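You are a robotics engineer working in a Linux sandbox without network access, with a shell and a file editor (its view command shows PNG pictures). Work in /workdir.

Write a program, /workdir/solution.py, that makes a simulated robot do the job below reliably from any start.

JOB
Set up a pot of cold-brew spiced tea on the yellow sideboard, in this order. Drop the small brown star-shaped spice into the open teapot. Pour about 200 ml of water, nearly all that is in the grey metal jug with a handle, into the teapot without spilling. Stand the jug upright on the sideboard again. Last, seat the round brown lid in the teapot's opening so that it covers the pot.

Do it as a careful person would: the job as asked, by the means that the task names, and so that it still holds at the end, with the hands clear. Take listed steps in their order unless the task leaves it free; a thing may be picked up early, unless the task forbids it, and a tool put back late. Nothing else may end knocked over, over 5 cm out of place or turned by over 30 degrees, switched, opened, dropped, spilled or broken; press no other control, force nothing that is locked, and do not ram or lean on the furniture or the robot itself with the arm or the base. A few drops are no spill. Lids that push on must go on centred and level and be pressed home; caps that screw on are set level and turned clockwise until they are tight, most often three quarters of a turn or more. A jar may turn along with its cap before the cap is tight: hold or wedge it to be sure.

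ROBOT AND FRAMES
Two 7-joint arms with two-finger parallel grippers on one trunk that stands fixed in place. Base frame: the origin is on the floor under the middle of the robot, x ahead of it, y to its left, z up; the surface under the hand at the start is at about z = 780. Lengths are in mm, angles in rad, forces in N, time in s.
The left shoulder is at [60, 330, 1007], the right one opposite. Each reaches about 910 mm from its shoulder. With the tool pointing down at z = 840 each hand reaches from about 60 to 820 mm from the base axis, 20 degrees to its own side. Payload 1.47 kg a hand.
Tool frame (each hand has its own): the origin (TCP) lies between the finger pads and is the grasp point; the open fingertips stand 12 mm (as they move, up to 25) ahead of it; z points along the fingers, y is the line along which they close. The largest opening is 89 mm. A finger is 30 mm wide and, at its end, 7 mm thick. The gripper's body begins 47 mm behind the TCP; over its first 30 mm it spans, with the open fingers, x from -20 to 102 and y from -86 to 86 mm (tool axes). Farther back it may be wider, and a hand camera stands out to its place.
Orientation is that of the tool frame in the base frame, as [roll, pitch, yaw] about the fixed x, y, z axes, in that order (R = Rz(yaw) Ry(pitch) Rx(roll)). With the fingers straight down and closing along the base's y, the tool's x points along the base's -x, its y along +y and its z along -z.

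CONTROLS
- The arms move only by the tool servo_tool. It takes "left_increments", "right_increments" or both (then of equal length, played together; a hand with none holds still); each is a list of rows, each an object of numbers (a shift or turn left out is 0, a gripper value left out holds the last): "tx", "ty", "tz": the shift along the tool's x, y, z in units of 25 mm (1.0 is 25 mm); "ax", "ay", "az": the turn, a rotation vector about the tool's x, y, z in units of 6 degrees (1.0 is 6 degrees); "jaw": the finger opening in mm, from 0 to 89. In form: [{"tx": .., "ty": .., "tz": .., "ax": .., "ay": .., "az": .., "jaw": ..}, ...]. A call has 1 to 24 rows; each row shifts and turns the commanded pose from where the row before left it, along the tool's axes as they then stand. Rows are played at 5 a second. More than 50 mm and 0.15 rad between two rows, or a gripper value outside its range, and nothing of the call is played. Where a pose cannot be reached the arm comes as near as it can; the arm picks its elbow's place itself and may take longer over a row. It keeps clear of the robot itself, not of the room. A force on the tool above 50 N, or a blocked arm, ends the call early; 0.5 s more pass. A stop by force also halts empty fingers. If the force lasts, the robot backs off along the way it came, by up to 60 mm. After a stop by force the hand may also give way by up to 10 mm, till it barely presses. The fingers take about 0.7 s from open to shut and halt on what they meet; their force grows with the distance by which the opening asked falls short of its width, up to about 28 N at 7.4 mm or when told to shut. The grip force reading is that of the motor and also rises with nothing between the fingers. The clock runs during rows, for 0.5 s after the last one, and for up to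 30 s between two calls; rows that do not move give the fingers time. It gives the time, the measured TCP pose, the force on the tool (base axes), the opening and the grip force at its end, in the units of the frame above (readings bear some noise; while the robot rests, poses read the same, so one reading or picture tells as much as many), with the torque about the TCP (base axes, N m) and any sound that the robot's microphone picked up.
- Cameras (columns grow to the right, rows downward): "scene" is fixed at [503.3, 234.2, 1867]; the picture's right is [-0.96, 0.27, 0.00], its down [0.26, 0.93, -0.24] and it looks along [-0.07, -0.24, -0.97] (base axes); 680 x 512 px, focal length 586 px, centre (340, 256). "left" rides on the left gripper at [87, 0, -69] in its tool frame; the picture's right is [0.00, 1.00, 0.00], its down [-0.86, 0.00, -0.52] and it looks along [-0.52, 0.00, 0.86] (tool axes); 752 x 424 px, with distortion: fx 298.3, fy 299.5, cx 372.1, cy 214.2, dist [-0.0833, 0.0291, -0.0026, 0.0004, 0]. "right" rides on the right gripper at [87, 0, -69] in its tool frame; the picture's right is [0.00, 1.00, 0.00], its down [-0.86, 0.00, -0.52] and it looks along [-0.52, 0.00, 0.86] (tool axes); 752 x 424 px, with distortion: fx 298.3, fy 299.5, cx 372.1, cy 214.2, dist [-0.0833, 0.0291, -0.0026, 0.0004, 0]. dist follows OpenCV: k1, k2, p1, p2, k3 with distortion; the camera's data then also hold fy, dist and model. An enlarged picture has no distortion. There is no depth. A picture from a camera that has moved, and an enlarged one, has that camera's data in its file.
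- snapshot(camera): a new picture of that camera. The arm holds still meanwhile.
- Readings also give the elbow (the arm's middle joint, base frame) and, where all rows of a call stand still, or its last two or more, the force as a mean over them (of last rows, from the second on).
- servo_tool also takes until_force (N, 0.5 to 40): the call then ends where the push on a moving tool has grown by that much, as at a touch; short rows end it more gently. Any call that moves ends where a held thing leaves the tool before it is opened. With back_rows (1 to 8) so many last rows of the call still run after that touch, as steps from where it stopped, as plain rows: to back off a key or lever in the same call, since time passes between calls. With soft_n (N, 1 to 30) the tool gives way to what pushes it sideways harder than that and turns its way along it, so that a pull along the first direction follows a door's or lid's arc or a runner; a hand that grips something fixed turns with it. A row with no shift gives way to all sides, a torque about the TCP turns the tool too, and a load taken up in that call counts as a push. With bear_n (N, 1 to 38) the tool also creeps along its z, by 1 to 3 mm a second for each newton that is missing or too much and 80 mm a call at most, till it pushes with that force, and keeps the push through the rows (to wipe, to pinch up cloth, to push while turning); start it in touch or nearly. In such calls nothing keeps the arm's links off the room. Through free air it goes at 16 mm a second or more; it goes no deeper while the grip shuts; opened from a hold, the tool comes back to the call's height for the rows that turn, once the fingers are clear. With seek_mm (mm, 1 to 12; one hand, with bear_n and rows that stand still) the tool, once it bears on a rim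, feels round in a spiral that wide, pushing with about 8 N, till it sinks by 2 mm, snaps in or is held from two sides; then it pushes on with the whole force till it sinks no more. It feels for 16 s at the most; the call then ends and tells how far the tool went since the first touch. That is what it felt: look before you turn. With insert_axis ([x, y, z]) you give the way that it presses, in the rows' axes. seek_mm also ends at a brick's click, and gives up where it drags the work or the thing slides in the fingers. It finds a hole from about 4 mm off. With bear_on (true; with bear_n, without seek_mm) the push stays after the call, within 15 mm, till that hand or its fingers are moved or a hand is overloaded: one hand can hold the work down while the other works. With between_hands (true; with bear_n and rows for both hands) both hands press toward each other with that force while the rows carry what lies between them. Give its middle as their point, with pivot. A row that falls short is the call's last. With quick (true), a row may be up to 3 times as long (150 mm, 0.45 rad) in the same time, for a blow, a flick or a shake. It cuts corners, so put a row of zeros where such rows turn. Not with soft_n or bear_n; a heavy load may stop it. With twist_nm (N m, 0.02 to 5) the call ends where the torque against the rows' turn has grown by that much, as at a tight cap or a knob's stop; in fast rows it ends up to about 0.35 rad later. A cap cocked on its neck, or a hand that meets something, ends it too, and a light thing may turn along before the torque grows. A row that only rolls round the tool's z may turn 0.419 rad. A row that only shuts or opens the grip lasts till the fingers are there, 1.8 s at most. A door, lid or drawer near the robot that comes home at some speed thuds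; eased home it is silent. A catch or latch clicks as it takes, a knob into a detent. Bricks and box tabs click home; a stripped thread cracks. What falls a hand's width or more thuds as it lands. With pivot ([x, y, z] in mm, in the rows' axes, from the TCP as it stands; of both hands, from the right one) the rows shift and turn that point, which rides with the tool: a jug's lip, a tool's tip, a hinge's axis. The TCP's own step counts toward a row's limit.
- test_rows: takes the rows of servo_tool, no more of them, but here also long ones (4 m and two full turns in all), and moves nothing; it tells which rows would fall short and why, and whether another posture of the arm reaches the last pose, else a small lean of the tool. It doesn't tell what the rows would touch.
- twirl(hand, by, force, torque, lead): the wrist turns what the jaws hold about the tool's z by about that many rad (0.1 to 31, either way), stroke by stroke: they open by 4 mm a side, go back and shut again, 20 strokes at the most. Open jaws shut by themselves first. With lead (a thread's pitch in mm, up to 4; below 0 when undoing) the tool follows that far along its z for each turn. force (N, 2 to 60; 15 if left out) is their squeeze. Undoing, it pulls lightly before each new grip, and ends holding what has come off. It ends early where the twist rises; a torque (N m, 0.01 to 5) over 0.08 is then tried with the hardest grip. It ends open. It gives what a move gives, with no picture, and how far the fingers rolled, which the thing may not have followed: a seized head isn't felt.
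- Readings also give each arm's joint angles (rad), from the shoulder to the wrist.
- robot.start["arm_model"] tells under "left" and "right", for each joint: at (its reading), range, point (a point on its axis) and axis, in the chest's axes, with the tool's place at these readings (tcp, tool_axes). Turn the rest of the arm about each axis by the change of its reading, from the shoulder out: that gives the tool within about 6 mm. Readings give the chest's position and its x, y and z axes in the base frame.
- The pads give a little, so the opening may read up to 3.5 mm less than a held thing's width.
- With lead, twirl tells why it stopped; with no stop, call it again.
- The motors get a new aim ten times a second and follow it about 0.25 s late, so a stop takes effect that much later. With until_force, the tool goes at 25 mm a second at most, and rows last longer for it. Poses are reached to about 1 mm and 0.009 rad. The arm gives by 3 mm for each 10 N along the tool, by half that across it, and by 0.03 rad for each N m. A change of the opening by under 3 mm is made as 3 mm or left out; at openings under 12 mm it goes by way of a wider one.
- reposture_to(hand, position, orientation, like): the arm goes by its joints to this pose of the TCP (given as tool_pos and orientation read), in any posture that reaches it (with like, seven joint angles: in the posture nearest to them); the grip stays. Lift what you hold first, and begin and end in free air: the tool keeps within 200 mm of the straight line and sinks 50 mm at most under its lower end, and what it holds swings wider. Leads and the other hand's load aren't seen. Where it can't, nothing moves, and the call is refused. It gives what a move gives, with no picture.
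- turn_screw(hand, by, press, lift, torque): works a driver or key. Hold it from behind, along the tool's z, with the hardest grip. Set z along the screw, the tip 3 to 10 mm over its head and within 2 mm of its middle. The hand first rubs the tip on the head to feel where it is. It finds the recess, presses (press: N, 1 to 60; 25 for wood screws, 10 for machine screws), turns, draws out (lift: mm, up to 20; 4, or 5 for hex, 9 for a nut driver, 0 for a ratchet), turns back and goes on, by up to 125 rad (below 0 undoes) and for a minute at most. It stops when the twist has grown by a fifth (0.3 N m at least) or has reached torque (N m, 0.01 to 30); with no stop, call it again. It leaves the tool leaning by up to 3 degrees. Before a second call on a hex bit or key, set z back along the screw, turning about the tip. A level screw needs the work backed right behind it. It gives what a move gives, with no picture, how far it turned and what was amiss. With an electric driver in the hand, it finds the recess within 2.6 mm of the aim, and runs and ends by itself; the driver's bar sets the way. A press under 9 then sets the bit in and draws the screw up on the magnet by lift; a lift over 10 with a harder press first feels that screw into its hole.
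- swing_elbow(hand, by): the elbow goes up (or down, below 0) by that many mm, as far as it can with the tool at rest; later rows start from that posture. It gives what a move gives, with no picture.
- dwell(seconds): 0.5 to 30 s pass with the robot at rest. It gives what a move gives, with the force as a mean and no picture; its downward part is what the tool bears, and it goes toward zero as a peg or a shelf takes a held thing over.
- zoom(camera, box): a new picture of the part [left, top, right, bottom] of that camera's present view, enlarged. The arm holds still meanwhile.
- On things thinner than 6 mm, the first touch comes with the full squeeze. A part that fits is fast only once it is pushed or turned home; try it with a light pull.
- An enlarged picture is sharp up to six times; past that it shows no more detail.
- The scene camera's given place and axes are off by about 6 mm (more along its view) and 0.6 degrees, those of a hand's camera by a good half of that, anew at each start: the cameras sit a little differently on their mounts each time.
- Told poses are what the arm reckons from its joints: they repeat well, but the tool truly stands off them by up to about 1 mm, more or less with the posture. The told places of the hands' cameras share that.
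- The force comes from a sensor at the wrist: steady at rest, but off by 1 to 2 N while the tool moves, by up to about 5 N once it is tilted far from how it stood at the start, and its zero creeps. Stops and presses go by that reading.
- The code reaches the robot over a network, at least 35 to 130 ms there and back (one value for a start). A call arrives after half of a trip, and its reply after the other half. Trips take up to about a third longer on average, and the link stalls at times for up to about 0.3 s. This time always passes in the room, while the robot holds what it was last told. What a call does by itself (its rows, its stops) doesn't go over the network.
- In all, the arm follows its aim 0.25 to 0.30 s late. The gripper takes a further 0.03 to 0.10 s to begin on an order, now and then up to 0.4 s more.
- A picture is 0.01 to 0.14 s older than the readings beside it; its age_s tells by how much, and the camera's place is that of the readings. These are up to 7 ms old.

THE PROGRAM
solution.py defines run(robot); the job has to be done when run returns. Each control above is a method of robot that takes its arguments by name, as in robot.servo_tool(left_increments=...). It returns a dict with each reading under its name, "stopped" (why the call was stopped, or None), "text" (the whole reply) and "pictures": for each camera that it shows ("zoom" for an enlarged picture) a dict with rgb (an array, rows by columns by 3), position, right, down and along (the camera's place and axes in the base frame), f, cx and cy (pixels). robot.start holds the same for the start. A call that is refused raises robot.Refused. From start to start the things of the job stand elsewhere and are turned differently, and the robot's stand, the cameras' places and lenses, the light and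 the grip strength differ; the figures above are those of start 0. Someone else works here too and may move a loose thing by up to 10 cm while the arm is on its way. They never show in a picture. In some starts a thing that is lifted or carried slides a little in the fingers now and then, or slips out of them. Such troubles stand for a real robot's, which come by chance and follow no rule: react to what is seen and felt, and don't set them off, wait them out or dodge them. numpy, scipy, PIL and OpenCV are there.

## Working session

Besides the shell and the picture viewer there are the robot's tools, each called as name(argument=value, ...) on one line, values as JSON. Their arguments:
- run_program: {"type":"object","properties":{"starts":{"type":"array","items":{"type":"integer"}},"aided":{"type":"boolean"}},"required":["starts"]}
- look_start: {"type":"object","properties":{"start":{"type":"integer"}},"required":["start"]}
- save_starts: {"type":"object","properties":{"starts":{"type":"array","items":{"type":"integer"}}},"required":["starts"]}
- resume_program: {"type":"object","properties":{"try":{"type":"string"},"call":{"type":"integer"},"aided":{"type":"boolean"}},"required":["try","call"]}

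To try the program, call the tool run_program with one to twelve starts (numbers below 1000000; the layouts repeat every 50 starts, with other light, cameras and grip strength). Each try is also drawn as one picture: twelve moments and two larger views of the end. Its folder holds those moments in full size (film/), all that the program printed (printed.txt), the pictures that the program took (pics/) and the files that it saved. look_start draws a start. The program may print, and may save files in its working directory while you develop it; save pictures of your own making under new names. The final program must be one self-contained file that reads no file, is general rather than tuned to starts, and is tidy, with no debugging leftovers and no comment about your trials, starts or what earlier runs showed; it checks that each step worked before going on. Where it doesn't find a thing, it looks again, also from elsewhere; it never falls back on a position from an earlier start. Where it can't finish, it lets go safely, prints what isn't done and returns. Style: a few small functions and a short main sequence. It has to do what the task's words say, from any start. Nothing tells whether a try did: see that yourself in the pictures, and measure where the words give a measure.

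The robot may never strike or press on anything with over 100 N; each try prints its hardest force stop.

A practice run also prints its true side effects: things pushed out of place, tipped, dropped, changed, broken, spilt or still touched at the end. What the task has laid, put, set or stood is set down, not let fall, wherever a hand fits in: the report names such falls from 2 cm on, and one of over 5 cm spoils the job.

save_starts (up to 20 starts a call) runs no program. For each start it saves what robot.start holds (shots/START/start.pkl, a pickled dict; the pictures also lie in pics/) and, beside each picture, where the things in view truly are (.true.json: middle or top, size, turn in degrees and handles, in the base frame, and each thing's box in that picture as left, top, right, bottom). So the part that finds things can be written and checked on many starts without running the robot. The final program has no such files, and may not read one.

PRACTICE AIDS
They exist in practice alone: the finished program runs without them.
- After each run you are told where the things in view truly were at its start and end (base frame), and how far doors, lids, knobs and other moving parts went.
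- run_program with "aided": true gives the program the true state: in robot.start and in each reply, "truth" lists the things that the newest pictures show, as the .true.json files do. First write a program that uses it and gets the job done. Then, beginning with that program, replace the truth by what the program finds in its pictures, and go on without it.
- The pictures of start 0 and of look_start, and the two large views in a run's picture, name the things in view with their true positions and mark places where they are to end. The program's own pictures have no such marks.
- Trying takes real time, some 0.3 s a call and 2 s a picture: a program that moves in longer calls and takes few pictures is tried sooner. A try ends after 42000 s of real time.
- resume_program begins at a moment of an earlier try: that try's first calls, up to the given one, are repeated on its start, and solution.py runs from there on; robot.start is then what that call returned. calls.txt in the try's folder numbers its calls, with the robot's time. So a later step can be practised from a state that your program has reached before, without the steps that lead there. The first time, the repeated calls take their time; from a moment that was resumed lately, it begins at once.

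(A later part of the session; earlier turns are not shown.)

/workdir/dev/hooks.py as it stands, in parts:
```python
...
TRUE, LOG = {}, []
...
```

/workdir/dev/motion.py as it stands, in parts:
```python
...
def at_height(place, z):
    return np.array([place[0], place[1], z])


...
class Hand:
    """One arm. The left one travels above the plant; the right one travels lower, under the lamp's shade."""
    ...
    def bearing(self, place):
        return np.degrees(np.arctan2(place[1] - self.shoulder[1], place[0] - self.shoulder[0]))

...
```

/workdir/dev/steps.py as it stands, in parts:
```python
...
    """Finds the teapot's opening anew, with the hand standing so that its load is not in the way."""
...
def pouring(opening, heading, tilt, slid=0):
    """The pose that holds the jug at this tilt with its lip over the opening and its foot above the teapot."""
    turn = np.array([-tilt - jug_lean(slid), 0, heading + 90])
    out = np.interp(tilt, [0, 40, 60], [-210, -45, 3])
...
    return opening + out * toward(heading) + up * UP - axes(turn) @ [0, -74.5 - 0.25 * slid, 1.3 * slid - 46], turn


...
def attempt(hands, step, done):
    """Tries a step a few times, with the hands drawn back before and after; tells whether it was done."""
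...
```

View /tmp/a.png

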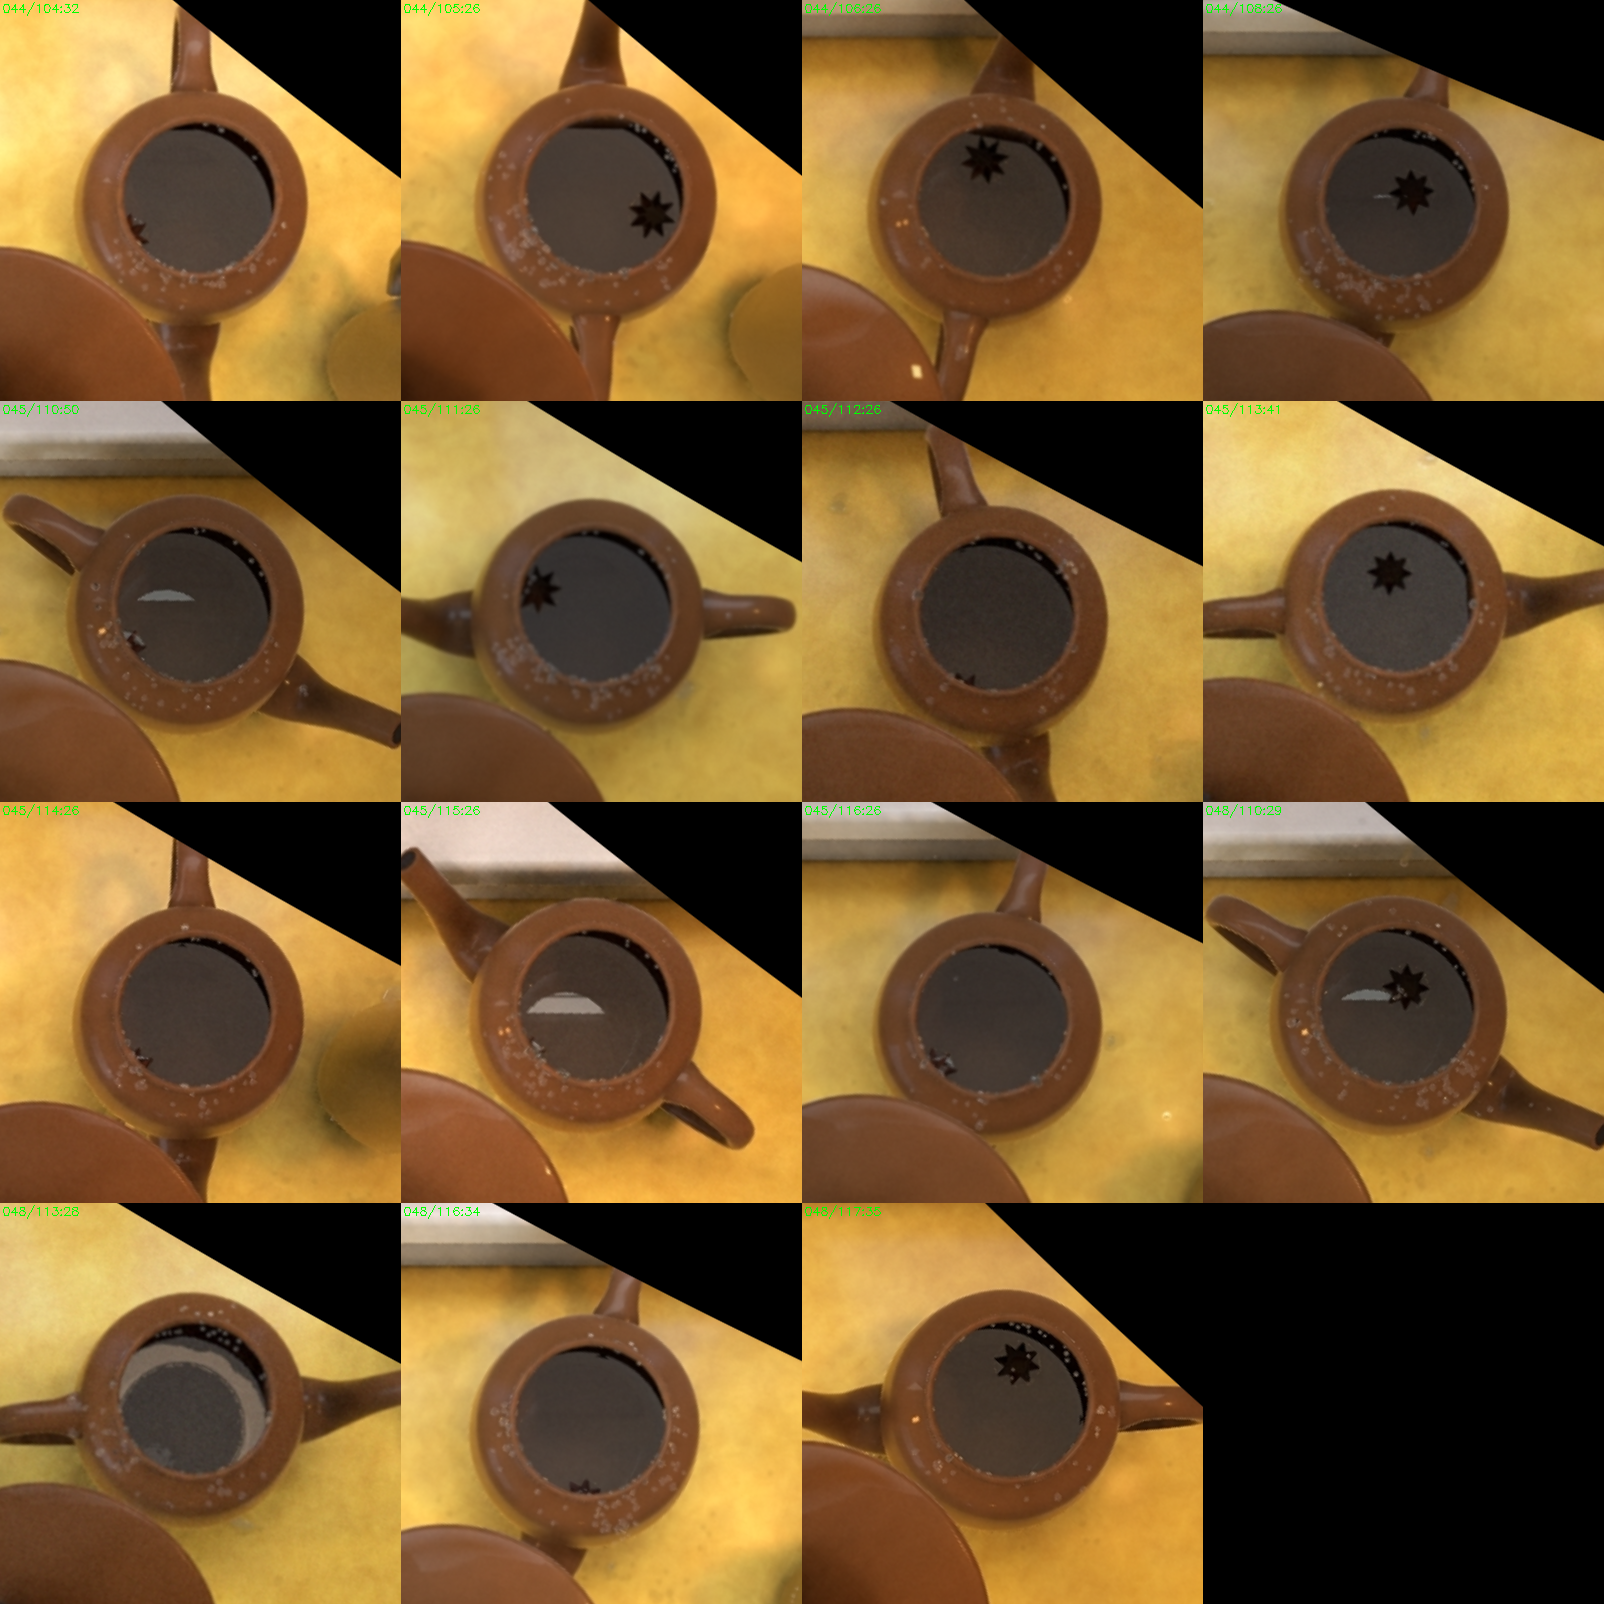

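```bash
cd /workdir; cat > dev/exp_pour.py <<'E'


def run(robot):
    hands = [Hand(robot, "left"), Hand(robot, "right")]
    done = SimpleNamespace(dropped=False, poured=0.0)
    attempt(hands, pour_water, done)
    scene = {"teapot": (at_height(TRUE['teapot'][0], 893), 0)}
    sight_teapot(hands[0], scene, [0, 0, 200], (0, -20, hands[0].bearing(scene['teapot'][0])))
E
cat dev/motion.py dev/vision.py dev/steps.py dev/hooks.py dev/exp_pour.py | sed 's/\[-210, -45, 3\]/[-210, -42, 12]/' | grep -v "print('rim" > solution.py; grep -n "210, -4" solution.py; python3 -c "import solution"
```

```text
466:    out = np.interp(tilt, [0, 40, 60], [-210, -42, 12])
```

run_program(starts=[118,119,120,121], aided=true)

```text
start 118: the program crashed; ended at 106 s after 61 calls; force stops 0; side effects: none; picture: runs/050_start118/film.png
truly, at the start (base frame, mm): star anise middle [455.0, 259.0, 784.0], turned -45.0 degrees; teapot middle [574.0, 42.0, 839.0], turned 41.0 degrees; pewter jug middle [346.0, -42.0, 850.0], turned 5.0 degrees; yellow sideboard top top [505.0, 355.0, 780.0], turned -90.0 degrees; teapot lid middle [360.0, 169.0, 800.0], turned 97.0 degrees; parsley plant middle [450.0, 380.0, 889.0], turned -90.0 degrees; right buffet lamp middle [510.0, -320.0, 1180.0], turned -180.0 degrees
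truly, at the end (base frame, mm): star anise middle [455.0, 259.0, 784.0], turned -45.0 degrees; teapot middle [574.0, 42.0, 839.0], turned 41.0 degrees; pewter jug middle [336.0, -40.0, 850.0], turned 13.0 degrees; yellow sideboard top top [505.0, 355.0, 780.0], turned -90.0 degrees; teapot lid middle [360.0, 169.0, 800.0], turned 97.0 degrees; right buffet lamp middle [510.0, -320.0, 1180.0], turned -180.0 degrees; parsley plant middle [450.0, 380.0, 889.0], turned -90.0 degrees; yellow sideboard ring drawer middle [411.0, -182.0, 664.0], slid to 0.0 (shut 0.0, open 323.0)
truly, parts that move: yellow sideboard ring drawer slides from 0 (shut) to 323 (open) mm: 0 at the start, 0 to 0 on the way, 0 at the end
   [survey] 3 star 3 lid 3 teapot 1/0d jug 2/1d plant 18 lamp 1
heading -9 pinch [ 0.   0.  28.5] handle 6
   [truth] jug [322.6 -44.  921. ] -> [322.7 -48.3 924. ] yaw 5.0 8.0 tilt 6 t 39.4
   [held] jug [ 18.5 -32.8  28.8] tilt 6 turn [-0.5  0.4] w 9.6 t 47.4
   [held] jug [ 19.4 -32.7  29.2] tilt 7 turn [-0.  -0.4] w 9.6 t 50.6
   [held] jug [ 19.1 -33.4  29. ] tilt 60 turn [-66.6   0. ] w 9.3 t 56.3
POURED 1.83 slid 0
put back [-0.5  0.3  1.3] [ 0.1  0.1 -2.8]
   [truth] jug [ 666.    25.9 1071. ] -> [313.1 -45.3 921. ] yaw 70.0 13.0 tilt 0 t 89.1
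Traceback (most recent call last):
  File "solution.py", line 703, in run
    sight_teapot(hands[0], scene, [0, 0, 200], (0, -20, hands[0].bearing(scene['teapot'][0])))
    ~~~~~~~~~~~~^^^^^^^^^^^^^^^^^^^^^^^^^^^^^^^^^^^^^^^^^^^^^^^^^^^^^^^^^^^^^^^^^^^^^^^^^^^^^^
  File "solution.py", line 410, in sight_teapot
    raise Trouble("the teapot's opening was not found")
<run_path>.Trouble: the teapot's opening was not found

start 119: the program ran to its end; ended at 96 s after 49 calls; force stops 0; side effects: none; picture: runs/050_start119/film.png
truly, at the start (base frame, mm): star anise middle [478.0, -83.0, 784.0], turned 100.0 degrees; teapot middle [550.0, 116.0, 839.0], turned 40.0 degrees; pewter jug middle [295.0, -240.0, 850.0], turned -88.0 degrees; yellow sideboard top top [505.0, 305.0, 780.0], turned -90.0 degrees; teapot lid middle [304.0, 78.0, 800.0], turned -153.0 degrees; parsley plant middle [450.0, 330.0, 889.0], turned -90.0 degrees; right buffet lamp middle [510.0, -370.0, 1180.0], turned 180.0 degrees
truly, at the end (base frame, mm): star anise middle [478.0, -83.0, 784.0], turned 100.0 degrees; teapot middle [550.0, 116.0, 839.0], turned 40.0 degrees; pewter jug middle [297.0, -231.0, 850.0], turned -81.0 degrees; yellow sideboard top top [505.0, 305.0, 780.0], turned -90.0 degrees; teapot lid middle [304.0, 78.0, 800.0], turned -153.0 degrees; parsley plant middle [450.0, 330.0, 889.0], turned -90.0 degrees; right buffet lamp middle [510.0, -370.0, 1180.0], turned 180.0 degrees; yellow sideboard ring drawer middle [411.0, -232.0, 664.0], slid to 0.0 (shut 0.0, open 323.0)
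truly, parts that move: yellow sideboard ring drawer slides from 0 (shut) to 323 (open) mm: 0 at the start, 0 to 0 on the way, 0 at the end
   [survey] 3 star 2 lid 2 teapot 1/0d jug 3/1d plant 12 lamp 2
heading -8 pinch [ 0.   0.  70.5] handle 273
   [truth] jug [ 294.2 -216.5  921. ] -> [ 296.6 -216.5  925. ] yaw -88.0 -89.0 tilt 7 t 38.2
   [held] jug [-18.9 -32.5  29.2] tilt 7 turn [-0.1 -0.1] w 9.6 t 46.4
   [held] jug [-16.2 -29.3  33.8] tilt 6 turn [0.1 0. ] w 8.8 t 51.3
   [held] jug [-14.9 -28.4  34.5] tilt 61 turn [-66.6   0.1] w 8.8 t 57.1
POURED 2.12 slid 0.0
put back [-0.1 -0.3  1.5] [-1.2  0.1 -1.9]
   [truth] jug [ 646.1  113.  1074. ] -> [ 293.3 -207.8  921. ] yaw -78.0 -81.0 tilt 0 t 91.3

start 120: the program ran to its end; ended at 104 s after 49 calls; force stops 0; side effects: none; picture: runs/050_start120/film.png
truly, at the start (base frame, mm): star anise middle [361.0, -28.0, 784.0], turned -123.0 degrees; teapot middle [576.0, 30.0, 839.0], turned 94.0 degrees; pewter jug middle [537.0, -193.0, 850.0], turned 5.0 degrees; yellow sideboard top top [505.0, 255.0, 780.0], turned -90.0 degrees; teapot lid middle [353.0, 59.0, 800.0], turned -8.0 degrees; parsley plant middle [450.0, 280.0, 889.0], turned -90.0 degrees
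truly, at the end (base frame, mm): star anise middle [361.0, -28.0, 784.0], turned -123.0 degrees; teapot middle [576.0, 30.0, 839.0], turned 94.0 degrees; pewter jug middle [529.0, -194.0, 850.0], turned 4.0 degrees; yellow sideboard top top [505.0, 255.0, 780.0], turned -90.0 degrees; teapot lid middle [353.0, 59.0, 800.0], turned -8.0 degrees; parsley plant middle [450.0, 280.0, 889.0], turned -90.0 degrees; right buffet lamp middle [510.0, -420.0, 1180.0], turned 180.0 degrees; yellow sideboard ring drawer middle [411.0, -282.0, 664.0], slid to 0.0 (shut 0.0, open 323.0)
truly, parts that move: yellow sideboard ring drawer slides from 0 (shut) to 323 (open) mm: 0 at the start, 0 to 0 on the way, 0 at the end
   [survey] 3 star 3 lid 4 teapot 3/0d jug 2/0d plant 13 lamp 2
heading -10 pinch [ 0.   0.  27.5] handle 5
   [truth] jug [ 513.6 -195.   921. ] -> [ 515.6 -197.6  924. ] yaw 5.0 4.0 tilt 7 t 42.3
   [held] jug [ 17.8 -33.   29.9] tilt 7 turn [-0.1  0.1] w 9.2 t 50.4
   [held] jug [ 17.3 -32.5  29.2] tilt 7 turn [ 0.1 -0.2] w 9.2 t 54.4
   [held] jug [ 17.5 -30.9  30. ] tilt 60 turn [-66.9   0. ] w 8.8 t 60.3
POURED 1.9900000000000002 slid 0
put back [-1.1  0.   0.5] [-0.1  0.2 -3.3]
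   [truth] jug [ 665.4   12.5 1074. ] -> [ 505.6 -195.6  921. ] yaw 66.0 4.0 tilt 0 t 97.4

start 121: the program crashed; ended at 103 s after 61 calls; force stops 0; side effects: none; picture: runs/050_start121/film.png
truly, at the start (base frame, mm): star anise middle [288.0, 33.0, 784.0], turned 90.0 degrees; teapot middle [569.0, 82.0, 839.0], turned 105.0 degrees; pewter jug middle [313.0, -97.0, 850.0], turned -157.0 degrees; yellow sideboard top top [455.0, 355.0, 780.0], turned -90.0 degrees; teapot lid middle [391.0, 103.0, 800.0], turned -169.0 degrees; right buffet lamp middle [460.0, -320.0, 1180.0], turned 180.0 degrees; parsley plant middle [400.0, 380.0, 889.0], turned -90.0 degrees
truly, at the end (base frame, mm): star anise middle [288.0, 33.0, 784.0], turned 90.0 degrees; teapot middle [569.0, 82.0, 839.0], turned 105.0 degrees; pewter jug middle [318.0, -95.0, 850.0], turned -156.0 degrees; yellow sideboard top top [455.0, 355.0, 780.0], turned -90.0 degrees; teapot lid middle [391.0, 103.0, 800.0], turned -169.0 degrees; right buffet lamp middle [460.0, -320.0, 1180.0], turned 180.0 degrees; parsley plant middle [400.0, 380.0, 889.0], turned -90.0 degrees; yellow sideboard ring drawer middle [361.0, -182.0, 664.0], slid to 0.0 (shut 0.0, open 323.0)
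truly, parts that move: yellow sideboard linen drawer slides from 0 (shut) to 323 (open) mm: 0 at the start, 0 to 0 on the way, 0 at the end; yellow sideboard ring drawer slides from 0 (shut) to 323 (open) mm: 0 at the start, 0 to 0 on the way, 0 at the end
   [survey] 3 star 3 lid 3 teapot 2/-1d jug 4/0d plant 6 lamp 4
heading -6 pinch [0.  0.  0.5] handle 203
   [truth] jug [334.6 -87.8 921. ] -> [335.9 -89.6 925. ] yaw -157.0 -159.0 tilt 6 t 38.2
   [held] jug [-19.4 -32.8  28.7] tilt 7 turn [-0.1  0.1] w 9.8 t 46.3
   [held] jug [-18.4 -32.9  30.3] tilt 7 turn [-0.2 -0.3] w 9.4 t 50.4
   [held] jug [-16.3 -31.9  28.9] tilt 59 turn [-66.8  -0.1] w 8.6 t 56.0
POURED 1.9900000000000002 slid 0
put back [-0.6 -0.8 -0.8] [-0.2 -0.3 -3.1]
   [truth] jug [ 656.9   85.1 1072. ] -> [339.5 -85.4 921. ] yaw -80.0 -156.0 tilt 0 t 89.0
Traceback (most recent call last):
  File "solution.py", line 703, in run
    sight_teapot(hands[0], scene, [0, 0, 200], (0, -20, hands[0].bearing(scene['teapot'][0])))
    ~~~~~~~~~~~~^^^^^^^^^^^^^^^^^^^^^^^^^^^^^^^^^^^^^^^^^^^^^^^^^^^^^^^^^^^^^^^^^^^^^^^^^^^^^^
  File "solution.py", line 410, in sight_teapot
    raise Trouble("the teapot's opening was not found")
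<run_path>.Trouble: the teapot's opening was not found
```

```bash
cd /workdir && wc -l dev/*.py && cat dev/motion.py
```

```text
    16 dev/aided.py
    24 dev/armview.py
    20 dev/cal.py
    17 dev/cal2.py
    28 dev/cal3.py
    28 dev/cal4.py
    20 dev/calib.py
    12 dev/cls.py
    16 dev/data.py
     7 dev/drops.py
    22 dev/ds.py
    20 dev/ev1.py
    16 dev/ev10.py
    36 dev/ev11.py
    28 dev/ev12.py
    27 dev/ev2.py
    24 dev/ev3.py
    22 dev/ev4.py
    28 dev/ev5.py
    17 dev/ev6.py
    29 dev/ev7.py
    23 dev/ev8.py
    22 dev/ev9.py
    23 dev/exp_cycle.py
    18 dev/exp_deep.py
    29 dev/exp_lid.py
    15 dev/exp_lift.py
     8 dev/exp_pour.py
    67 dev/hooks.py
    17 dev/hv.py
    22 dev/kin.py
    58 dev/lib0.py
    13 dev/lk.py
    75 dev/mock.py
    25 dev/mockmany.py
    12 dev/mont.py
   169 dev/motion.py
   147 dev/motion_old.py
   151 dev/motion_v2.py
    11 dev/ortho.py
    20 dev/pourtest.py
    14 dev/replay.py
    15 dev/ringtest.py
    35 dev/stats.py
   322 dev/steps.py
   284 dev/steps_old.py
   316 dev/steps_shallow.py
   325 dev/steps_v2.py
   138 dev/vision.py
   101 dev/vision_old.py
  2932 total
"""Sets up cold-brew tea: spice into the teapot, water after it, jug back on the sideboard, lid on the pot."""
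from types import SimpleNamespace

import cv2
import numpy as np
from scipy.ndimage import gaussian_filter1d
from scipy.spatial.transform import Rotation

UP = np.array([0.0, 0.0, 1.0])
# Height at which each thing is seen: the spice's top, the lid's edge, the openings, the leaves, the lamp's foot.
LEVEL = dict(star=786, lid=790, teapot=893, jug=921, plant=950, lamp=790)
# Each thing as upright cylinders: (distance along its handle, radius, top).
BULK = dict(star=[], lid=[(0, 43, 820)], plant=[(0, 72, 1000)], lamp=[(0, 68, 830), (0, 50, 1600)],
            jug=[(0, 50, 921), (62, 12, 902), (85, 12, 895)],
            teapot=[(0, 70, 885), (0, 45, 899)] + [(out, 18, 899) for out in (-115, -88, 88, 115)])
# The hand as balls in the tool frame: (x, y, z, radius).
HAND = np.array([[0, 22, 12, 14], [0, -22, 12, 14], [0, 38, -25, 16], [0, -38, -25, 16], [0, 52, -68, 20],
                 [0, -52, -68, 20], [0, 15, -90, 38], [0, -15, -90, 38], [-40, 0, -110, 20], [50, 0, -95, 22],
                 [85, 0, -85, 24], [0, 0, -150, 40], [0, 0, -200, 40], [0, 0, -260, 55]], float)
LOOKOUTS = [(370, 150), (370, -150), (470, 40), (290, -60), (290, 270), (430, -100)]
JUG_CARRY = 1048
OPEN = 44


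class Trouble(Exception):
    """A step did not go as it should."""


def require(condition, complaint):
    if not condition:
        raise Trouble(complaint)


def toward(degrees):
    return np.array([np.cos(np.radians(degrees)), np.sin(np.radians(degrees)), 0.0])


def wrap(degrees):
    return (degrees + 180) % 360 - 180


def at_height(place, z):
    return np.array([place[0], place[1], z])


def axes(turn):
    """The tool's axes for a turn: (roll, pitch, yaw) in degrees, counted from fingers down and camera ahead."""
    return Rotation.from_euler("xyz", np.add(turn, [180, 0, 0]), degrees=True).as_matrix()


class Hand:
    """One arm. The left one travels above the plant; the right one travels lower, under the lamp's shade."""

    def __init__(self, robot, name):
        self.robot, self.name, self.state = robot, name, robot.start
        self.side, self.high, rest = (1, 1060, 0) if name == "left" else (-1, 1000, 35)
        self.shoulder = np.add(robot.start["chest position"], robot.start["arm_model"][name]["point"][0])
        self.home = at_height(self.shoulder + 200 * toward(rest), self.high + 40), (0, -30, rest)
        self.mount = mount_error(self, colours(robot.start["pictures"][name]))
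        self.load, self.taken = None, None

    def read(self, what):
        return np.array(self.state[f"{self.name}_{what}"])

    def bearing(self, place):
        return np.degrees(np.arctan2(place[1] - self.shoulder[1], place[0] - self.shoulder[0]))

    def slack(self, place, turn):
        """How far this pose is from stretching or folding the arm fully."""
        ahead = axes(turn)[:, 2]
        wrist = place - 247 * ahead - self.shoulder
        span = np.hypot(wrist @ ahead, np.linalg.norm(np.cross(wrist, ahead)) - 76)
        return min(649 - span, span - 140)

    def pose(self):
        place = self.read("tool_pos")
        roll, pitch, yaw = np.degrees(self.read("orientation"))
        wound = self.bearing(place) + self.side * np.degrees(self.read("joint angles")[6])
        return place, np.array([wrap(roll - 180), pitch, wound + wrap(yaw - wound)])

    def rows(self, poses, step, swing=7):
        place, turn = self.pose()
        rows = []
        for goal, goal_turn in poses:
            count = int(max(np.linalg.norm(goal - place) / step, np.linalg.norm(goal_turn - turn) / swing)) + 1
            shift, twist = (goal - place) / count, (goal_turn - turn) / count
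            for _ in range(count):
                spin = Rotation.from_matrix(axes(turn).T @ axes(turn + twist)).as_rotvec(degrees=True)
                row = np.r_[shift @ axes(turn) / 25, spin / 6].tolist()
                rows.append(dict(zip(("tx", "ty", "tz", "ax", "ay", "az"), row)))
                place, turn = place + shift, turn + twist
        return rows

    def play(self, rows, **guard):
        for first in range(0, len(rows), 24):
            self.state = self.robot.servo_tool(**{f"{self.name}_increments": rows[first:first + 24]}, **guard)
            if self.state["stopped"]:
                break
        return self.state["stopped"]

    def arrived(self, place):
        require(not self.state["stopped"], self.state["stopped"])
        require(np.linalg.norm(self.pose()[0] - place) < 8, f"the {self.name} hand fell short")

    def follow(self, poses, step=25, swing=5):
        self.play(self.rows(poses, step, swing))
        self.arrived(poses[-1][0])

    def go(self, place, turn, **pace):
        self.follow([(place, turn)], **pace)

    def travel(self, place, turn):
        """Goes by the joints, so that the elbow ends up straight above the line from shoulder to hand."""
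        bearing = self.bearing(place)
        like = np.radians([-self.side * bearing, -20, 0, 110, 0, 80, self.side * (turn[2] - bearing)])
        try:
            self.state = self.robot.reposture_to(hand=self.name, position=place.tolist(), like=like.tolist(),
                                                 orientation=np.radians(wrap(np.add(turn, [180, 0, 0]))).tolist())
        except self.robot.Refused:
            self.go(place, turn)
        self.arrived(place)

    def rise(self, z, **pace):
        place, turn = self.pose()
        self.go(at_height(place, z), turn, **pace)

    def lower(self, z, step, force=5):
        """Goes straight down, and tells whether the hand touched something on the way."""
        place, turn = self.pose()
        return bool(self.play(self.rows([(at_height(place, z), turn)], step), until_force=force))

    def carry(self, place, turn):
        """The jug goes in a straight line, so that it stays upright."""
        if self.load == "jug":
            self.go(place, turn, step=20)
        else:
            self.travel(place, turn)

    def clear(self, z):
        """Goes straight up to this height, or as near to it as the arm reaches."""
        place, turn = self.pose()
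        if place[2] < z - 10:
            self.play(self.rows([(at_height(place, z), turn)], 25))

    def park(self):
        self.clear(self.high)
        if np.linalg.norm(self.pose()[0] - self.home[0]) > 10:
            self.travel(*self.home)

    def jaw(self, opening):
        self.play([{"jaw": float(opening)}])

    def width(self):
        return float(self.read("grip_width"))

    def holds(self):
        return self.load and self.width() > 5 and self.read("gripper_force") > 3

    def let_go(self):
        self.jaw(OPEN)
        self.load = None

    def weigh(self, seconds):
        self.state = self.robot.dwell(seconds=seconds)
        return -self.read("mean force")[2]

    def look(self):
        view = self.robot.snapshot(camera=self.name)["pictures"][self.name]
        return colours(dict(view, position=view["position"] - axes(self.pose()[1]) @ self.mount))
```

```bash
cd /workdir && cat dev/vision.py
```

```text
# The colours met on circles around each thing's middle, as (radius, colour), and the radii of its sharp edges.
PATTERN = dict(star=[(3, "brown"), (8, "brown"), (21, "yellow")],
               lid=[(20, "brown"), (37, "brown"), (49, "yellow")],
               teapot=[(33, "dull"), (42, "brown")],
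               jug=[(25, "dull"), (36, "grey"), (48, "yellow")],
               plant=[(10, "green"), (25, "green"), (40, "green")],
               lamp=[(45, "brass"), (63, "brass"), (78, "yellow")])
EDGES = dict(lid=[43], teapot=[38.5], jug=[39, 42.3], plant=[45], lamp=[70])
# How well colours and outline have to fit for a thing to count as found.
SURE = dict(star=(0.68, 0.09), lid=(0.25, 0.5), teapot=(0.55, 0.65), jug=(0.12, 0.64), plant=(0.5, 0), lamp=(0.25, 0.3))


def colours(view):
    """Adds to a picture its tones, relative to the sideboard's yellow, and a map of each colour that matters."""
    def over(tone, level):
        return np.clip(0.5 + 8 * (tone - level), 0, 1)

    rgb = cv2.GaussianBlur(view["rgb"].astype(np.float32), (0, 0), 0.7)
    rgb[..., 0] = np.maximum(rgb[..., 0], 1.33 * rgb[..., 1] * (rgb[..., 0] > 248))  # red clips first in bright light
    yellowness = rgb[..., 1] - rgb[..., 2]
    tones = np.log((rgb + 8) / (np.median(rgb[yellowness >= np.percentile(yellowness, 85)], axis=0) + 8))
    red, blue, dark = tones[..., 0] - tones[..., 1], tones[..., 2] - tones[..., 1], -tones[..., 1]
    yellow = over(np.where(dark < 0.1, 0.6, 0.35), blue) * over(0.75, dark) * over(0.18, abs(red))
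    grey = over(0.05, red) * over(blue, 0.42) * over(red, -0.35) * (1 - yellow)
    brown = over(red, 0.04) * over(dark, 0.45) * over(1.7, dark) * over(np.maximum(blue, red), 0.17)
    brass = over(dark, 0.25) * over(1, dark) * over(0.2, abs(red)) * over(0.65, blue) * over(blue, 0.1)
    return dict(view, tones=tones, yellow=yellow, grey=grey, dull=np.maximum(grey, over(dark, 1.45)), brown=brown,
                green=over(-0.35, red), brass=brass, pewter=grey * over(1.25, dark))


def sample(view, layer, points):
    """What a layer of the picture shows at these points in the room."""
    camera = np.float32([view["right"], view["down"], view["along"]])
    x, y, z = np.moveaxis(np.float32(points - view["position"]) @ camera.T, -1, 0)
    x, y = x / np.maximum(z, 1), y / np.maximum(z, 1)
    k1, k2, p1, p2, _ = map(float, view["dist"])
    r = x * x + y * y
    x, y = (x * (1 + k1 * r + k2 * r * r) + 2 * p1 * x * y + p2 * (r + 2 * x * x),
            y * (1 + k1 * r + k2 * r * r) + 2 * p2 * x * y + p1 * (r + 2 * y * y))
    column, row = view["cx"] - 0.5 + view["f"] * x, view["cy"] - 0.5 + view["fy"] * y
    return cv2.remap(view[layer], column, row, cv2.INTER_LINEAR)


def contrast(view, these, those):
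    return np.tanh(2 * np.linalg.norm(sample(view, "tones", these) - sample(view, "tones", those), axis=-1))


def circle(count):
    return np.array([toward(angle) for angle in np.arange(count) * 360 / count])


def grid(reach, step):
    return np.stack(np.meshgrid(*(np.arange(-span, span + 0.1, step) for span in reach)), axis=-1).reshape(-1, 3)


def mount_error(hand, view):
    """How far the camera sits off its given place, in the tool's axes, told by the outline of the open fingers."""
    place, turn = hand.pose()
    corners = np.array([[-15, 0, -18], [-15, 0, 11.7], [14.5, 0, 11.5], [14.5, 6.5, 11.5], [15, 6.5, -2]])
    edge = np.linspace(corners[:-1], corners[1:], 12)[1:-1] + [0, hand.width() / 2, 0]
    inward, error = np.array([[1, 0, 0], [0, 0, -1], [-1, 0, 0], [0, -0.7, 0]]), 0
    for reach, step, half in (((18, 10, 18), 1, 1.5), ((1.5, 1.5, 1.5), 0.25, 1)):
        errors = (error + grid(reach, step))[:, None]
        fit = np.prod([contrast(view, *(place + (errors + (edge + way * inward).reshape(-1, 3) * side) @ axes(turn).T
                                        for way in (half, -half))).mean(axis=1) for side in (1, [1, -1, 1])], axis=0)
        error = errors[fit.argmax(), 0]
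    return error * (fit.max() > 0.55)


def likeness(view, name, places):
    return np.prod([sample(view, colour, places[:, None] + radius * circle(20)).mean(axis=1)
                    for radius, colour in PATTERN[name]], axis=0)


def fit_outline(view, name, place, reach, plane=np.eye(3)):
    """The middle, within reach along the plane's axes, around which round edges or the spice's eight points show best."""
    ring = circle(60) @ plane.T
    for step, half in ((2, 2), (0.5, 1.2)):
        places = (place + grid(reach, step) @ plane.T)[:, None]
        if name == "star":
            fit = abs(np.fft.rfft(sample(view, "tones", places + 13 * ring)[..., 1])[:, 8]) / 30
        else:
            fit = np.mean([contrast(view, places + (radius - half) * ring, places + (radius + half) * ring)
                           for radius in EDGES[name]], axis=(0, 2))
        place, reach = places[fit.argmax(), 0], np.minimum(reach, 2)
    return place, fit.max()


def sightings(view, name, near, reach):
    """The places around `near` where a picture shows this thing, each with a score."""
    places = at_height(near, LEVEL[name]) + grid((*reach, 0), 5)
    fit = likeness(view, name, places)
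    for _ in range(5):
        rough = places[fit.argmax()]
        fit[np.linalg.norm(places - rough, axis=1) < 35] = 0
        place, outline = fit_outline(view, name, rough, (6, 6, 0) if name == "star" else (8, 8, 6))
        colour, ray = likeness(view, name, place[None])[0], place - view["position"]
        if colour > SURE[name][0] and outline > SURE[name][1]:
            yield colour * outline, place + ray * (LEVEL[name] - place[2]) / ray[2]


def locate(views, name, near, reach):
    found = [sighting for view in views for sighting in sightings(view, name, near, np.broadcast_to(reach, 2))]
    return max(found, key=lambda sighting: sighting[0])[1] if found else None


def spout_angle(views, opening):
    """The direction of the line through the teapot's spout and handle."""
    out, drop = np.array([[-118, -105, -95, 85, 100, 115], [14, 36, 59, 24, 27, 55]])[..., None]
    return best_angle(sum(sample(view, "brown", opening + out * circle(360)[:, None] - drop * UP) for view in views))


def handle_angle(view, rim):
    """The direction of the jug's handle, in a picture from straight above."""
    out, drop = np.array([[58, 64, 70, 76, 82], [26, 29, 33, 38, 45]])[..., None]
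    bar, aside = rim + out * circle(360)[:, None] - drop * UP, 9 * np.cross(UP, circle(360))[:, None]
    ridge = np.minimum(contrast(view, bar, bar + aside), contrast(view, bar, bar - aside))
    return best_angle(ridge * sample(view, "pewter", bar))


def best_angle(fit):
    return gaussian_filter1d(fit.sum(axis=1), 3, mode="wrap").argmax()


def jug_slide(hand, limit=12):
    """How far the jug has slid down the fingers, told by the step from its dark inside to its bright rim."""
    view, (place, turn) = hand.look(), hand.pose()
    shifts = grid((0, 7, 24), 0.5) + [0, 0, 14]
    arc = 39 * np.array([toward(angle) for angle in range(-36, 37, 3)])
    rim = shifts[:, None] + [0, -33, -39] + arc + 0.1 * arc[:, 1:2] * UP
    outside, inside = (sample(view, "tones", place + (rim + step * UP) @ axes(turn).T)[..., 1] for step in (1, -1))
    fit = np.tanh(2 * (outside - inside)).mean(axis=1)
    print('rim', shifts[fit.argmax()], fit.max(), hand.width())  # DEV
    require(7 < hand.width() < 14 and fit.max() > 0.4, "the jug is not square in the fingers")
    require(shifts[fit.argmax(), 2] < limit, "the jug slid in the fingers")
    return max(shifts[fit.argmax(), 2], 0)
```

```bash
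cd /workdir && cat dev/steps.py
```

```text
def inspect_jug(hand, rim):
    """The jug's place and the direction of its handle, seen from straight above between the open fingers."""
    turn = (0, -20, hand.bearing(rim))
    hand.jaw(89)
    hand.travel(at_height(rim - 58 * toward(turn[2]), 1040), turn)
    view = hand.look()
    hand.park()
    rim = locate([view], "jug", rim, 30)
    require(rim is not None, "the jug is no longer where it was")
    return rim, handle_angle(view, rim)


def survey(hands, *needed):
    """Each thing's place and angle, seen from two lookouts, and from more while a thing is missing."""
    views = []
    for x, y in LOOKOUTS:
        hand = hands[y < 0]
        hand.jaw(0)
        hand.travel(np.array([x, y, 1170]), (0, -35, 0))
        views.append(hand.look())
        hand.park()
        places = {name: locate(views, name, (475, -50), (325, 495)) for name in LEVEL}
        scene = {name: (place, 0) for name, place in places.items() if place is not None}
        if len(views) > 1 and scene.keys() >= {"teapot", "jug", "lid", *needed}:
            break
    for name in ("teapot", *needed):
        require(name in scene, f"the {name} was not found")
    scene["teapot"] = places["teapot"], spout_angle(views, places["teapot"])
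    if "jug" in scene:
        scene["jug"] = inspect_jug(hands[1], places["jug"])
    return scene


def room(hand, poses, scene, skip):
    """The least room, in mm, that the hand has from the things around it and from the end of its reach."""
    posts = np.array([[*(place + out * toward(angle))[:2], radius, top] for name, (place, angle) in scene.items()
                      if name not in skip for out, radius, top in BULK[name]] + [[0, 0, 0, 0]])
    least = 35
    for place, turn in poses:
        balls = place + HAND[:, :3] @ axes(turn).T
        aside = np.linalg.norm(balls[:, None, :2] - posts[:, :2], axis=2) - posts[:, 2]
        above = balls[:, None, 2] - posts[:, 3]
        least = min(least, (np.maximum(aside, above) - HAND[:, 3:]).min(), hand.slack(place, turn) + 10)
    return least


def best_grip(hands, scene, name, grip, pitches, delivery):
    """The hand, place and turn that take a thing from above and deliver it with the most room to spare."""
    options = []
    for hand, other in (hands, hands[::-1]):
        for pitch in pitches:
            for swing in range(-150, 151, 15):
                turn = (0, pitch, hand.bearing(scene[name][0]) + swing)
                place = grip(scene[name][0], turn)
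                poses = [(place, turn), (at_height(place, hand.high), turn), delivery(hand, scene["teapot"][0], pitch)]
                apart = np.linalg.norm((place - other.home[0])[:2]) - 220
                score = min(room(hand, poses, scene, [name]), apart) - 0.8 * abs(pitch) - 0.01 * abs(swing) + 4 * hand.side
                options.append((score, hand, place, turn))
    return max(options, key=lambda option: option[0])[1:]


def close_in(hand, scene, name, place, turn, opening=OPEN):
    """Comes down to just over a thing, correcting the aim by the hand's camera."""
    hand.jaw(opening)
    hand.travel(at_height(place, hand.high), turn)
    for height in (min(150, hand.high - place[2]), 75):
        require(not hand.lower(place[2] + height, step=20, force=10), f"the hand met something over the {name}")
        spot = locate([hand.look()], name, scene[name][0], 25)
        require(spot is not None, f"the {name} is no longer where it was")
        place, scene[name] = place + spot - scene[name][0], (spot, scene[name][1])
        hand.go(place + height * UP, turn)
    hand.load, hand.taken = name, (place, turn)
    return place


def put_back(hand):
    """Sets what the hand still holds down where it was taken, feeling for the sideboard, and lets go."""
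    if not hand.holds():
        return
    (place, turn), high = hand.taken, JUG_CARRY if hand.load == "jug" else hand.high
    if np.linalg.norm((hand.pose()[0] - place)[:2]) > 10:
        hand.clear(high)
        hand.carry(at_height(place, high), turn)
    hand.rise(min(hand.pose()[0][2], place[2] + 70))
    hand.lower(place[2] - 16, step=4)
    print('put back', hand.pose()[0] - place, hand.read('contact_force'))  # DEV
    hand.let_go()


def sight_teapot(hand, scene, offset, turn):
    """Finds the teapot's opening anew, with the hand standing so that its load is not in the way."""
    for shift in ([0, 0, 0], [-70, 0, 0], [0, 80, 0], [0, -80, 0]):
        spot = scene["teapot"][0] + shift
        for _ in range(3):
            hand.carry(spot - axes(turn) @ offset, turn)
            view = hand.look()
            aim, spot = spot, locate([view], "teapot", spot, 130)
            if spot is None:
                break
            if np.linalg.norm(spot - aim) < 15:
                return spot, view
    raise Trouble("the teapot's opening was not found")


def spice_grip(star, turn):
    return star - axes(turn) @ [0.35 * turn[1], 0, 20]


def over_teapot(hand, opening, pitch=0):
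    turn = (0, -20, hand.bearing(opening))
    return opening + 56 * UP - 22 * axes(turn)[:, 2], turn


def pinch_spice(hand):
    """The spice is brittle: the fingers shut in small steps, and only till it holds them well apart."""
    for opening in range(35, 19, -3):
        hand.jaw(opening)
        if hand.width() > opening + 4.2:
            print('pinch', opening, hand.width(), hand.read("gripper_force"))  # DEV
            return
    hand.let_go()
    raise Trouble("the fingers missed the spice")


def drop_spice(hands, done):
    scene = survey(hands) if done.dropped else survey(hands, "star")
    if "star" not in scene:
        return
    hand, place, turn = best_grip(hands, scene, "star", spice_grip, (0, 8, 16, 24, 30), over_teapot)
    print('star', hand.name, np.array(turn))  # DEV
    place = close_in(hand, scene, "star", place, turn, 50)
    require(not hand.lower(place[2] + 12, step=20), "the hand met something over the spice")
    hand.lower(place[2] - 12, step=3)
    hand.rise(hand.pose()[0][2] + 2)
    pinch_spice(hand)
    hand.rise(hand.high)
    opening, _ = sight_teapot(hand, scene, [0, 0, 195], over_teapot(hand, scene["teapot"][0])[1])
    require(hand.holds(), "the spice slipped out")
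    done.dropped = True
    above, lean = over_teapot(hand, opening)
    hand.go(above, lean)
    require(not hand.lower(above[2] - 52, step=15), "the fingers met the teapot")
    print('in pot', likeness(hand.look(), "teapot", opening[None])[0])  # DEV
    require(likeness(hand.look(), "teapot", opening[None])[0] > 0.4, "the teapot is no longer where it was")
    hand.let_go()
    hand.park()
    require("star" not in survey(hands), "the spice is still on the sideboard")


def jug_lean(slid):
    """The jug's wall slopes, so it leans back in the fingers: the less, the further it has slid."""
    return 7.5 - 0.4 * slid


def pouring(opening, heading, tilt, slid=0):
    """The pose that holds the jug at this tilt with its lip over the opening and its foot above the teapot."""
    turn = np.array([-tilt - jug_lean(slid), 0, heading + 90])
    out = np.interp(tilt, [0, 40, 60], [-210, -45, 3])
    up = np.interp(tilt, [0, 40, 60, 68, 88, 92, 104], [196, 156, 98, 67, 21, 21, 31])
    return opening + out * toward(heading) + up * UP - axes(turn) @ [0, -74.5 - 0.25 * slid, 1.3 * slid - 46], turn


def best_heading(hand, scene):
    """The way the jug is to pour: with room for the hand, and well off the forearm's line."""
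    def score(heading):
        poses = [pouring(scene["teapot"][0], heading, tilt) for tilt in range(0, 105, 8)]
        return room(hand, poses, scene, ["jug", "teapot"]) - 0.2 * abs(heading + 8)

    return max(hand.bearing(scene["teapot"][0]) - np.arange(20, 61, 5), key=score)


def best_pinch(hand, scene):
    """Where to pinch the jug's wall: on one of its facets, well away from the handle."""
    (rim, handle), options = scene["jug"], []
    for off in (-112.5, -90, -67.5, 67.5, 90, 112.5):
        place = rim + 42 * toward(handle + off) - 38 * UP
        swing = wrap(handle + off + 90 - hand.bearing(place))
        turn = (0, 0, hand.bearing(place) + swing)
        score = room(hand, [(place, turn), (at_height(place, JUG_CARRY), turn)], scene, ["jug"])
        options.append((score - 0.05 * abs(swing - 50) - 0.2 * abs(off) - 100 * (abs(swing) > 155), place, turn))
    return max(options, key=lambda option: option[0])[1:]


def tip_jug(hand, opening, heading, done):
    """Pours in one even sweep, as a halting stream sprays, and notes the weight that left the jug."""
    def tip(end, count):
        tilts = np.linspace(-hand.pose()[1][0] - jug_lean(slid), end, count + 1)[1:]
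        hand.follow([pouring(opening, heading, tilt, slid) for tilt in tilts], step=40, swing=7)

    slid = jug_slide(hand)
    try:
        tip(60, 24)
        for end in (92, 102):
            slid = jug_slide(hand, 20)
            tip(60, 1)
            before = hand.weigh(2)
            tip(end, 24)
            hand.weigh(1.5)
            tip(60, 8)
            done.poured += before - hand.weigh(2)
            print('POURED', done.poured, 'slid', slid)  # DEV
            if done.poured > 1.7:
                break
    finally:
        tip(0, 20)


def pour_water(hands, done):
    scene = survey(hands, "jug")
    if done.poured > 1.4:
        return
    hand = hands[1]
    heading = best_heading(hand, scene)
    place, turn = best_pinch(hand, scene)
    print('heading', round(heading), 'pinch', np.array(turn), 'handle', scene['jug'][1])  # DEV
    place = close_in(hand, scene, "jug", place, turn)
    require(not hand.lower(place[2], step=20, force=6), "the fingers met the jug")
    hand.jaw(0)
    jug_slide(hand)
    hand.rise(JUG_CARRY, step=5)
    jug_slide(hand)
    opening, _ = sight_teapot(hand, scene, [-10, 135, JUG_CARRY - LEVEL["teapot"]], (0, 0, heading + 90))
    tip_jug(hand, opening, heading, done)
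    put_back(hand)
    hand.rise(hand.high)
    require(locate([hand.look()], "jug", scene["jug"][0], 30) is not None, "the jug is not standing in its place")
    require(done.poured > 1.4, "too little water left the jug")


def lid_grip(lid, turn):
    return lid + 24 * UP - 16 * axes(turn)[:, 2]


def lid_slide(hand, view):
    """How far the held lid is off its place in the fingers, in the tool's axes."""
    (place, now), turn = hand.pose(), hand.taken[1]
    plane = axes(now) @ axes(turn).T
    meant = place - plane @ lid_grip(1.5 * UP, turn)
    middle, outline = fit_outline(view, "lid", meant, (10, 8, 10), plane)
    print('lid fit', (middle - meant) @ axes(now), outline)  # DEV
    require(15 < hand.width() < 24 and outline > 0.5, "the lid is not square in the fingers")
    require(np.linalg.norm(middle - meant) < 9, "the lid slid in the fingers")
    return (middle - meant) @ axes(now)


def seating(hand, opening, pitch):
    """The pose that holds the lid level, 40 mm over its seat, turned from the arm's line only as reach demands."""
    for swing in range(0, 151, 30):
        turn = (0, pitch, hand.bearing(opening) - swing * hand.side * (pitch > 0))
        place = lid_grip(opening + 46 * UP, turn)
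        if hand.slack(place + 30 * UP, turn) > 15:
            break
    return place, turn


def sink_lid(hand, above, turn):
    """Lowers the lid till it touches, there and then round about, until it goes all the way into the opening."""
    for shift in [0, *4 * circle(6)]:
        hand.go(above + shift - 18 * UP, turn)
        touched = hand.lower(above[2] - 48, step=3)
        print('seat', hand.pose()[0][2] - above[2] + 40, hand.read('contact_force'))  # DEV
        require(touched and hand.width() > 15, "the lid did not meet the teapot")
        if abs(hand.pose()[0][2] - above[2] + 40) < 3.5:
            return
        hand.rise(above[2] - 18)
    raise Trouble("the lid did not sink into the opening")


def seat_lid(hands, done):
    scene = survey(hands, "lid")
    hand, place, turn = best_grip(hands, scene, "lid", lid_grip, (-16, -8, 0, 8, 16), seating)
    print('lid', hand.name, np.array(turn))  # DEV
    place = close_in(hand, scene, "lid", place, turn)
    require(not hand.lower(place[2], step=20), "the fingers met the lid")
    hand.jaw(0)
    overlook = (0, -20, hand.bearing(scene["teapot"][0]))
    lid_slide(hand, hand.look())
    hand.rise(hand.high, step=12)
    opening, view = sight_teapot(hand, scene, [50, 0, 205], overlook)
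    above, level = seating(hand, opening, turn[1])
    above = above - axes(level) @ lid_slide(hand, view)
    hand.travel(above + 30 * UP, level)
    sink_lid(hand, above, level)
    hand.let_go()
    hand.rise(above[2] + 30)
    hand.travel(opening - axes(overlook) @ [20, 0, 160], overlook)
    require(locate([hand.look()], "teapot", opening, 20) is None, "the teapot is still open")


def draw_back(hands):
    for hand in hands:
        put_back(hand)
        hand.park()


def attempt(hands, step, done):
    """Tries a step a few times, with the hands drawn back before and after; tells whether it was done."""
    for _ in range(6):
        try:
            try:
                draw_back(hands)
                step(hands, done)
                return True
            finally:
                draw_back(hands)
        except (Trouble, hands[0].robot.Refused) as trouble:
            print(f"Trouble: {trouble}")
    return False


def run(robot):
    hands = [Hand(robot, "left"), Hand(robot, "right")]
    done = SimpleNamespace(dropped=False, poured=0.0)
    steps = {"dropping the spice into the teapot": drop_spice,
             "pouring the water and standing the jug up again": pour_water,
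             "seating the lid": seat_lid}
    for count, step in enumerate(steps.values()):
        if not attempt(hands, step, done):
            print("Not done:", "; ".join(list(steps)[count:]))
            return
```

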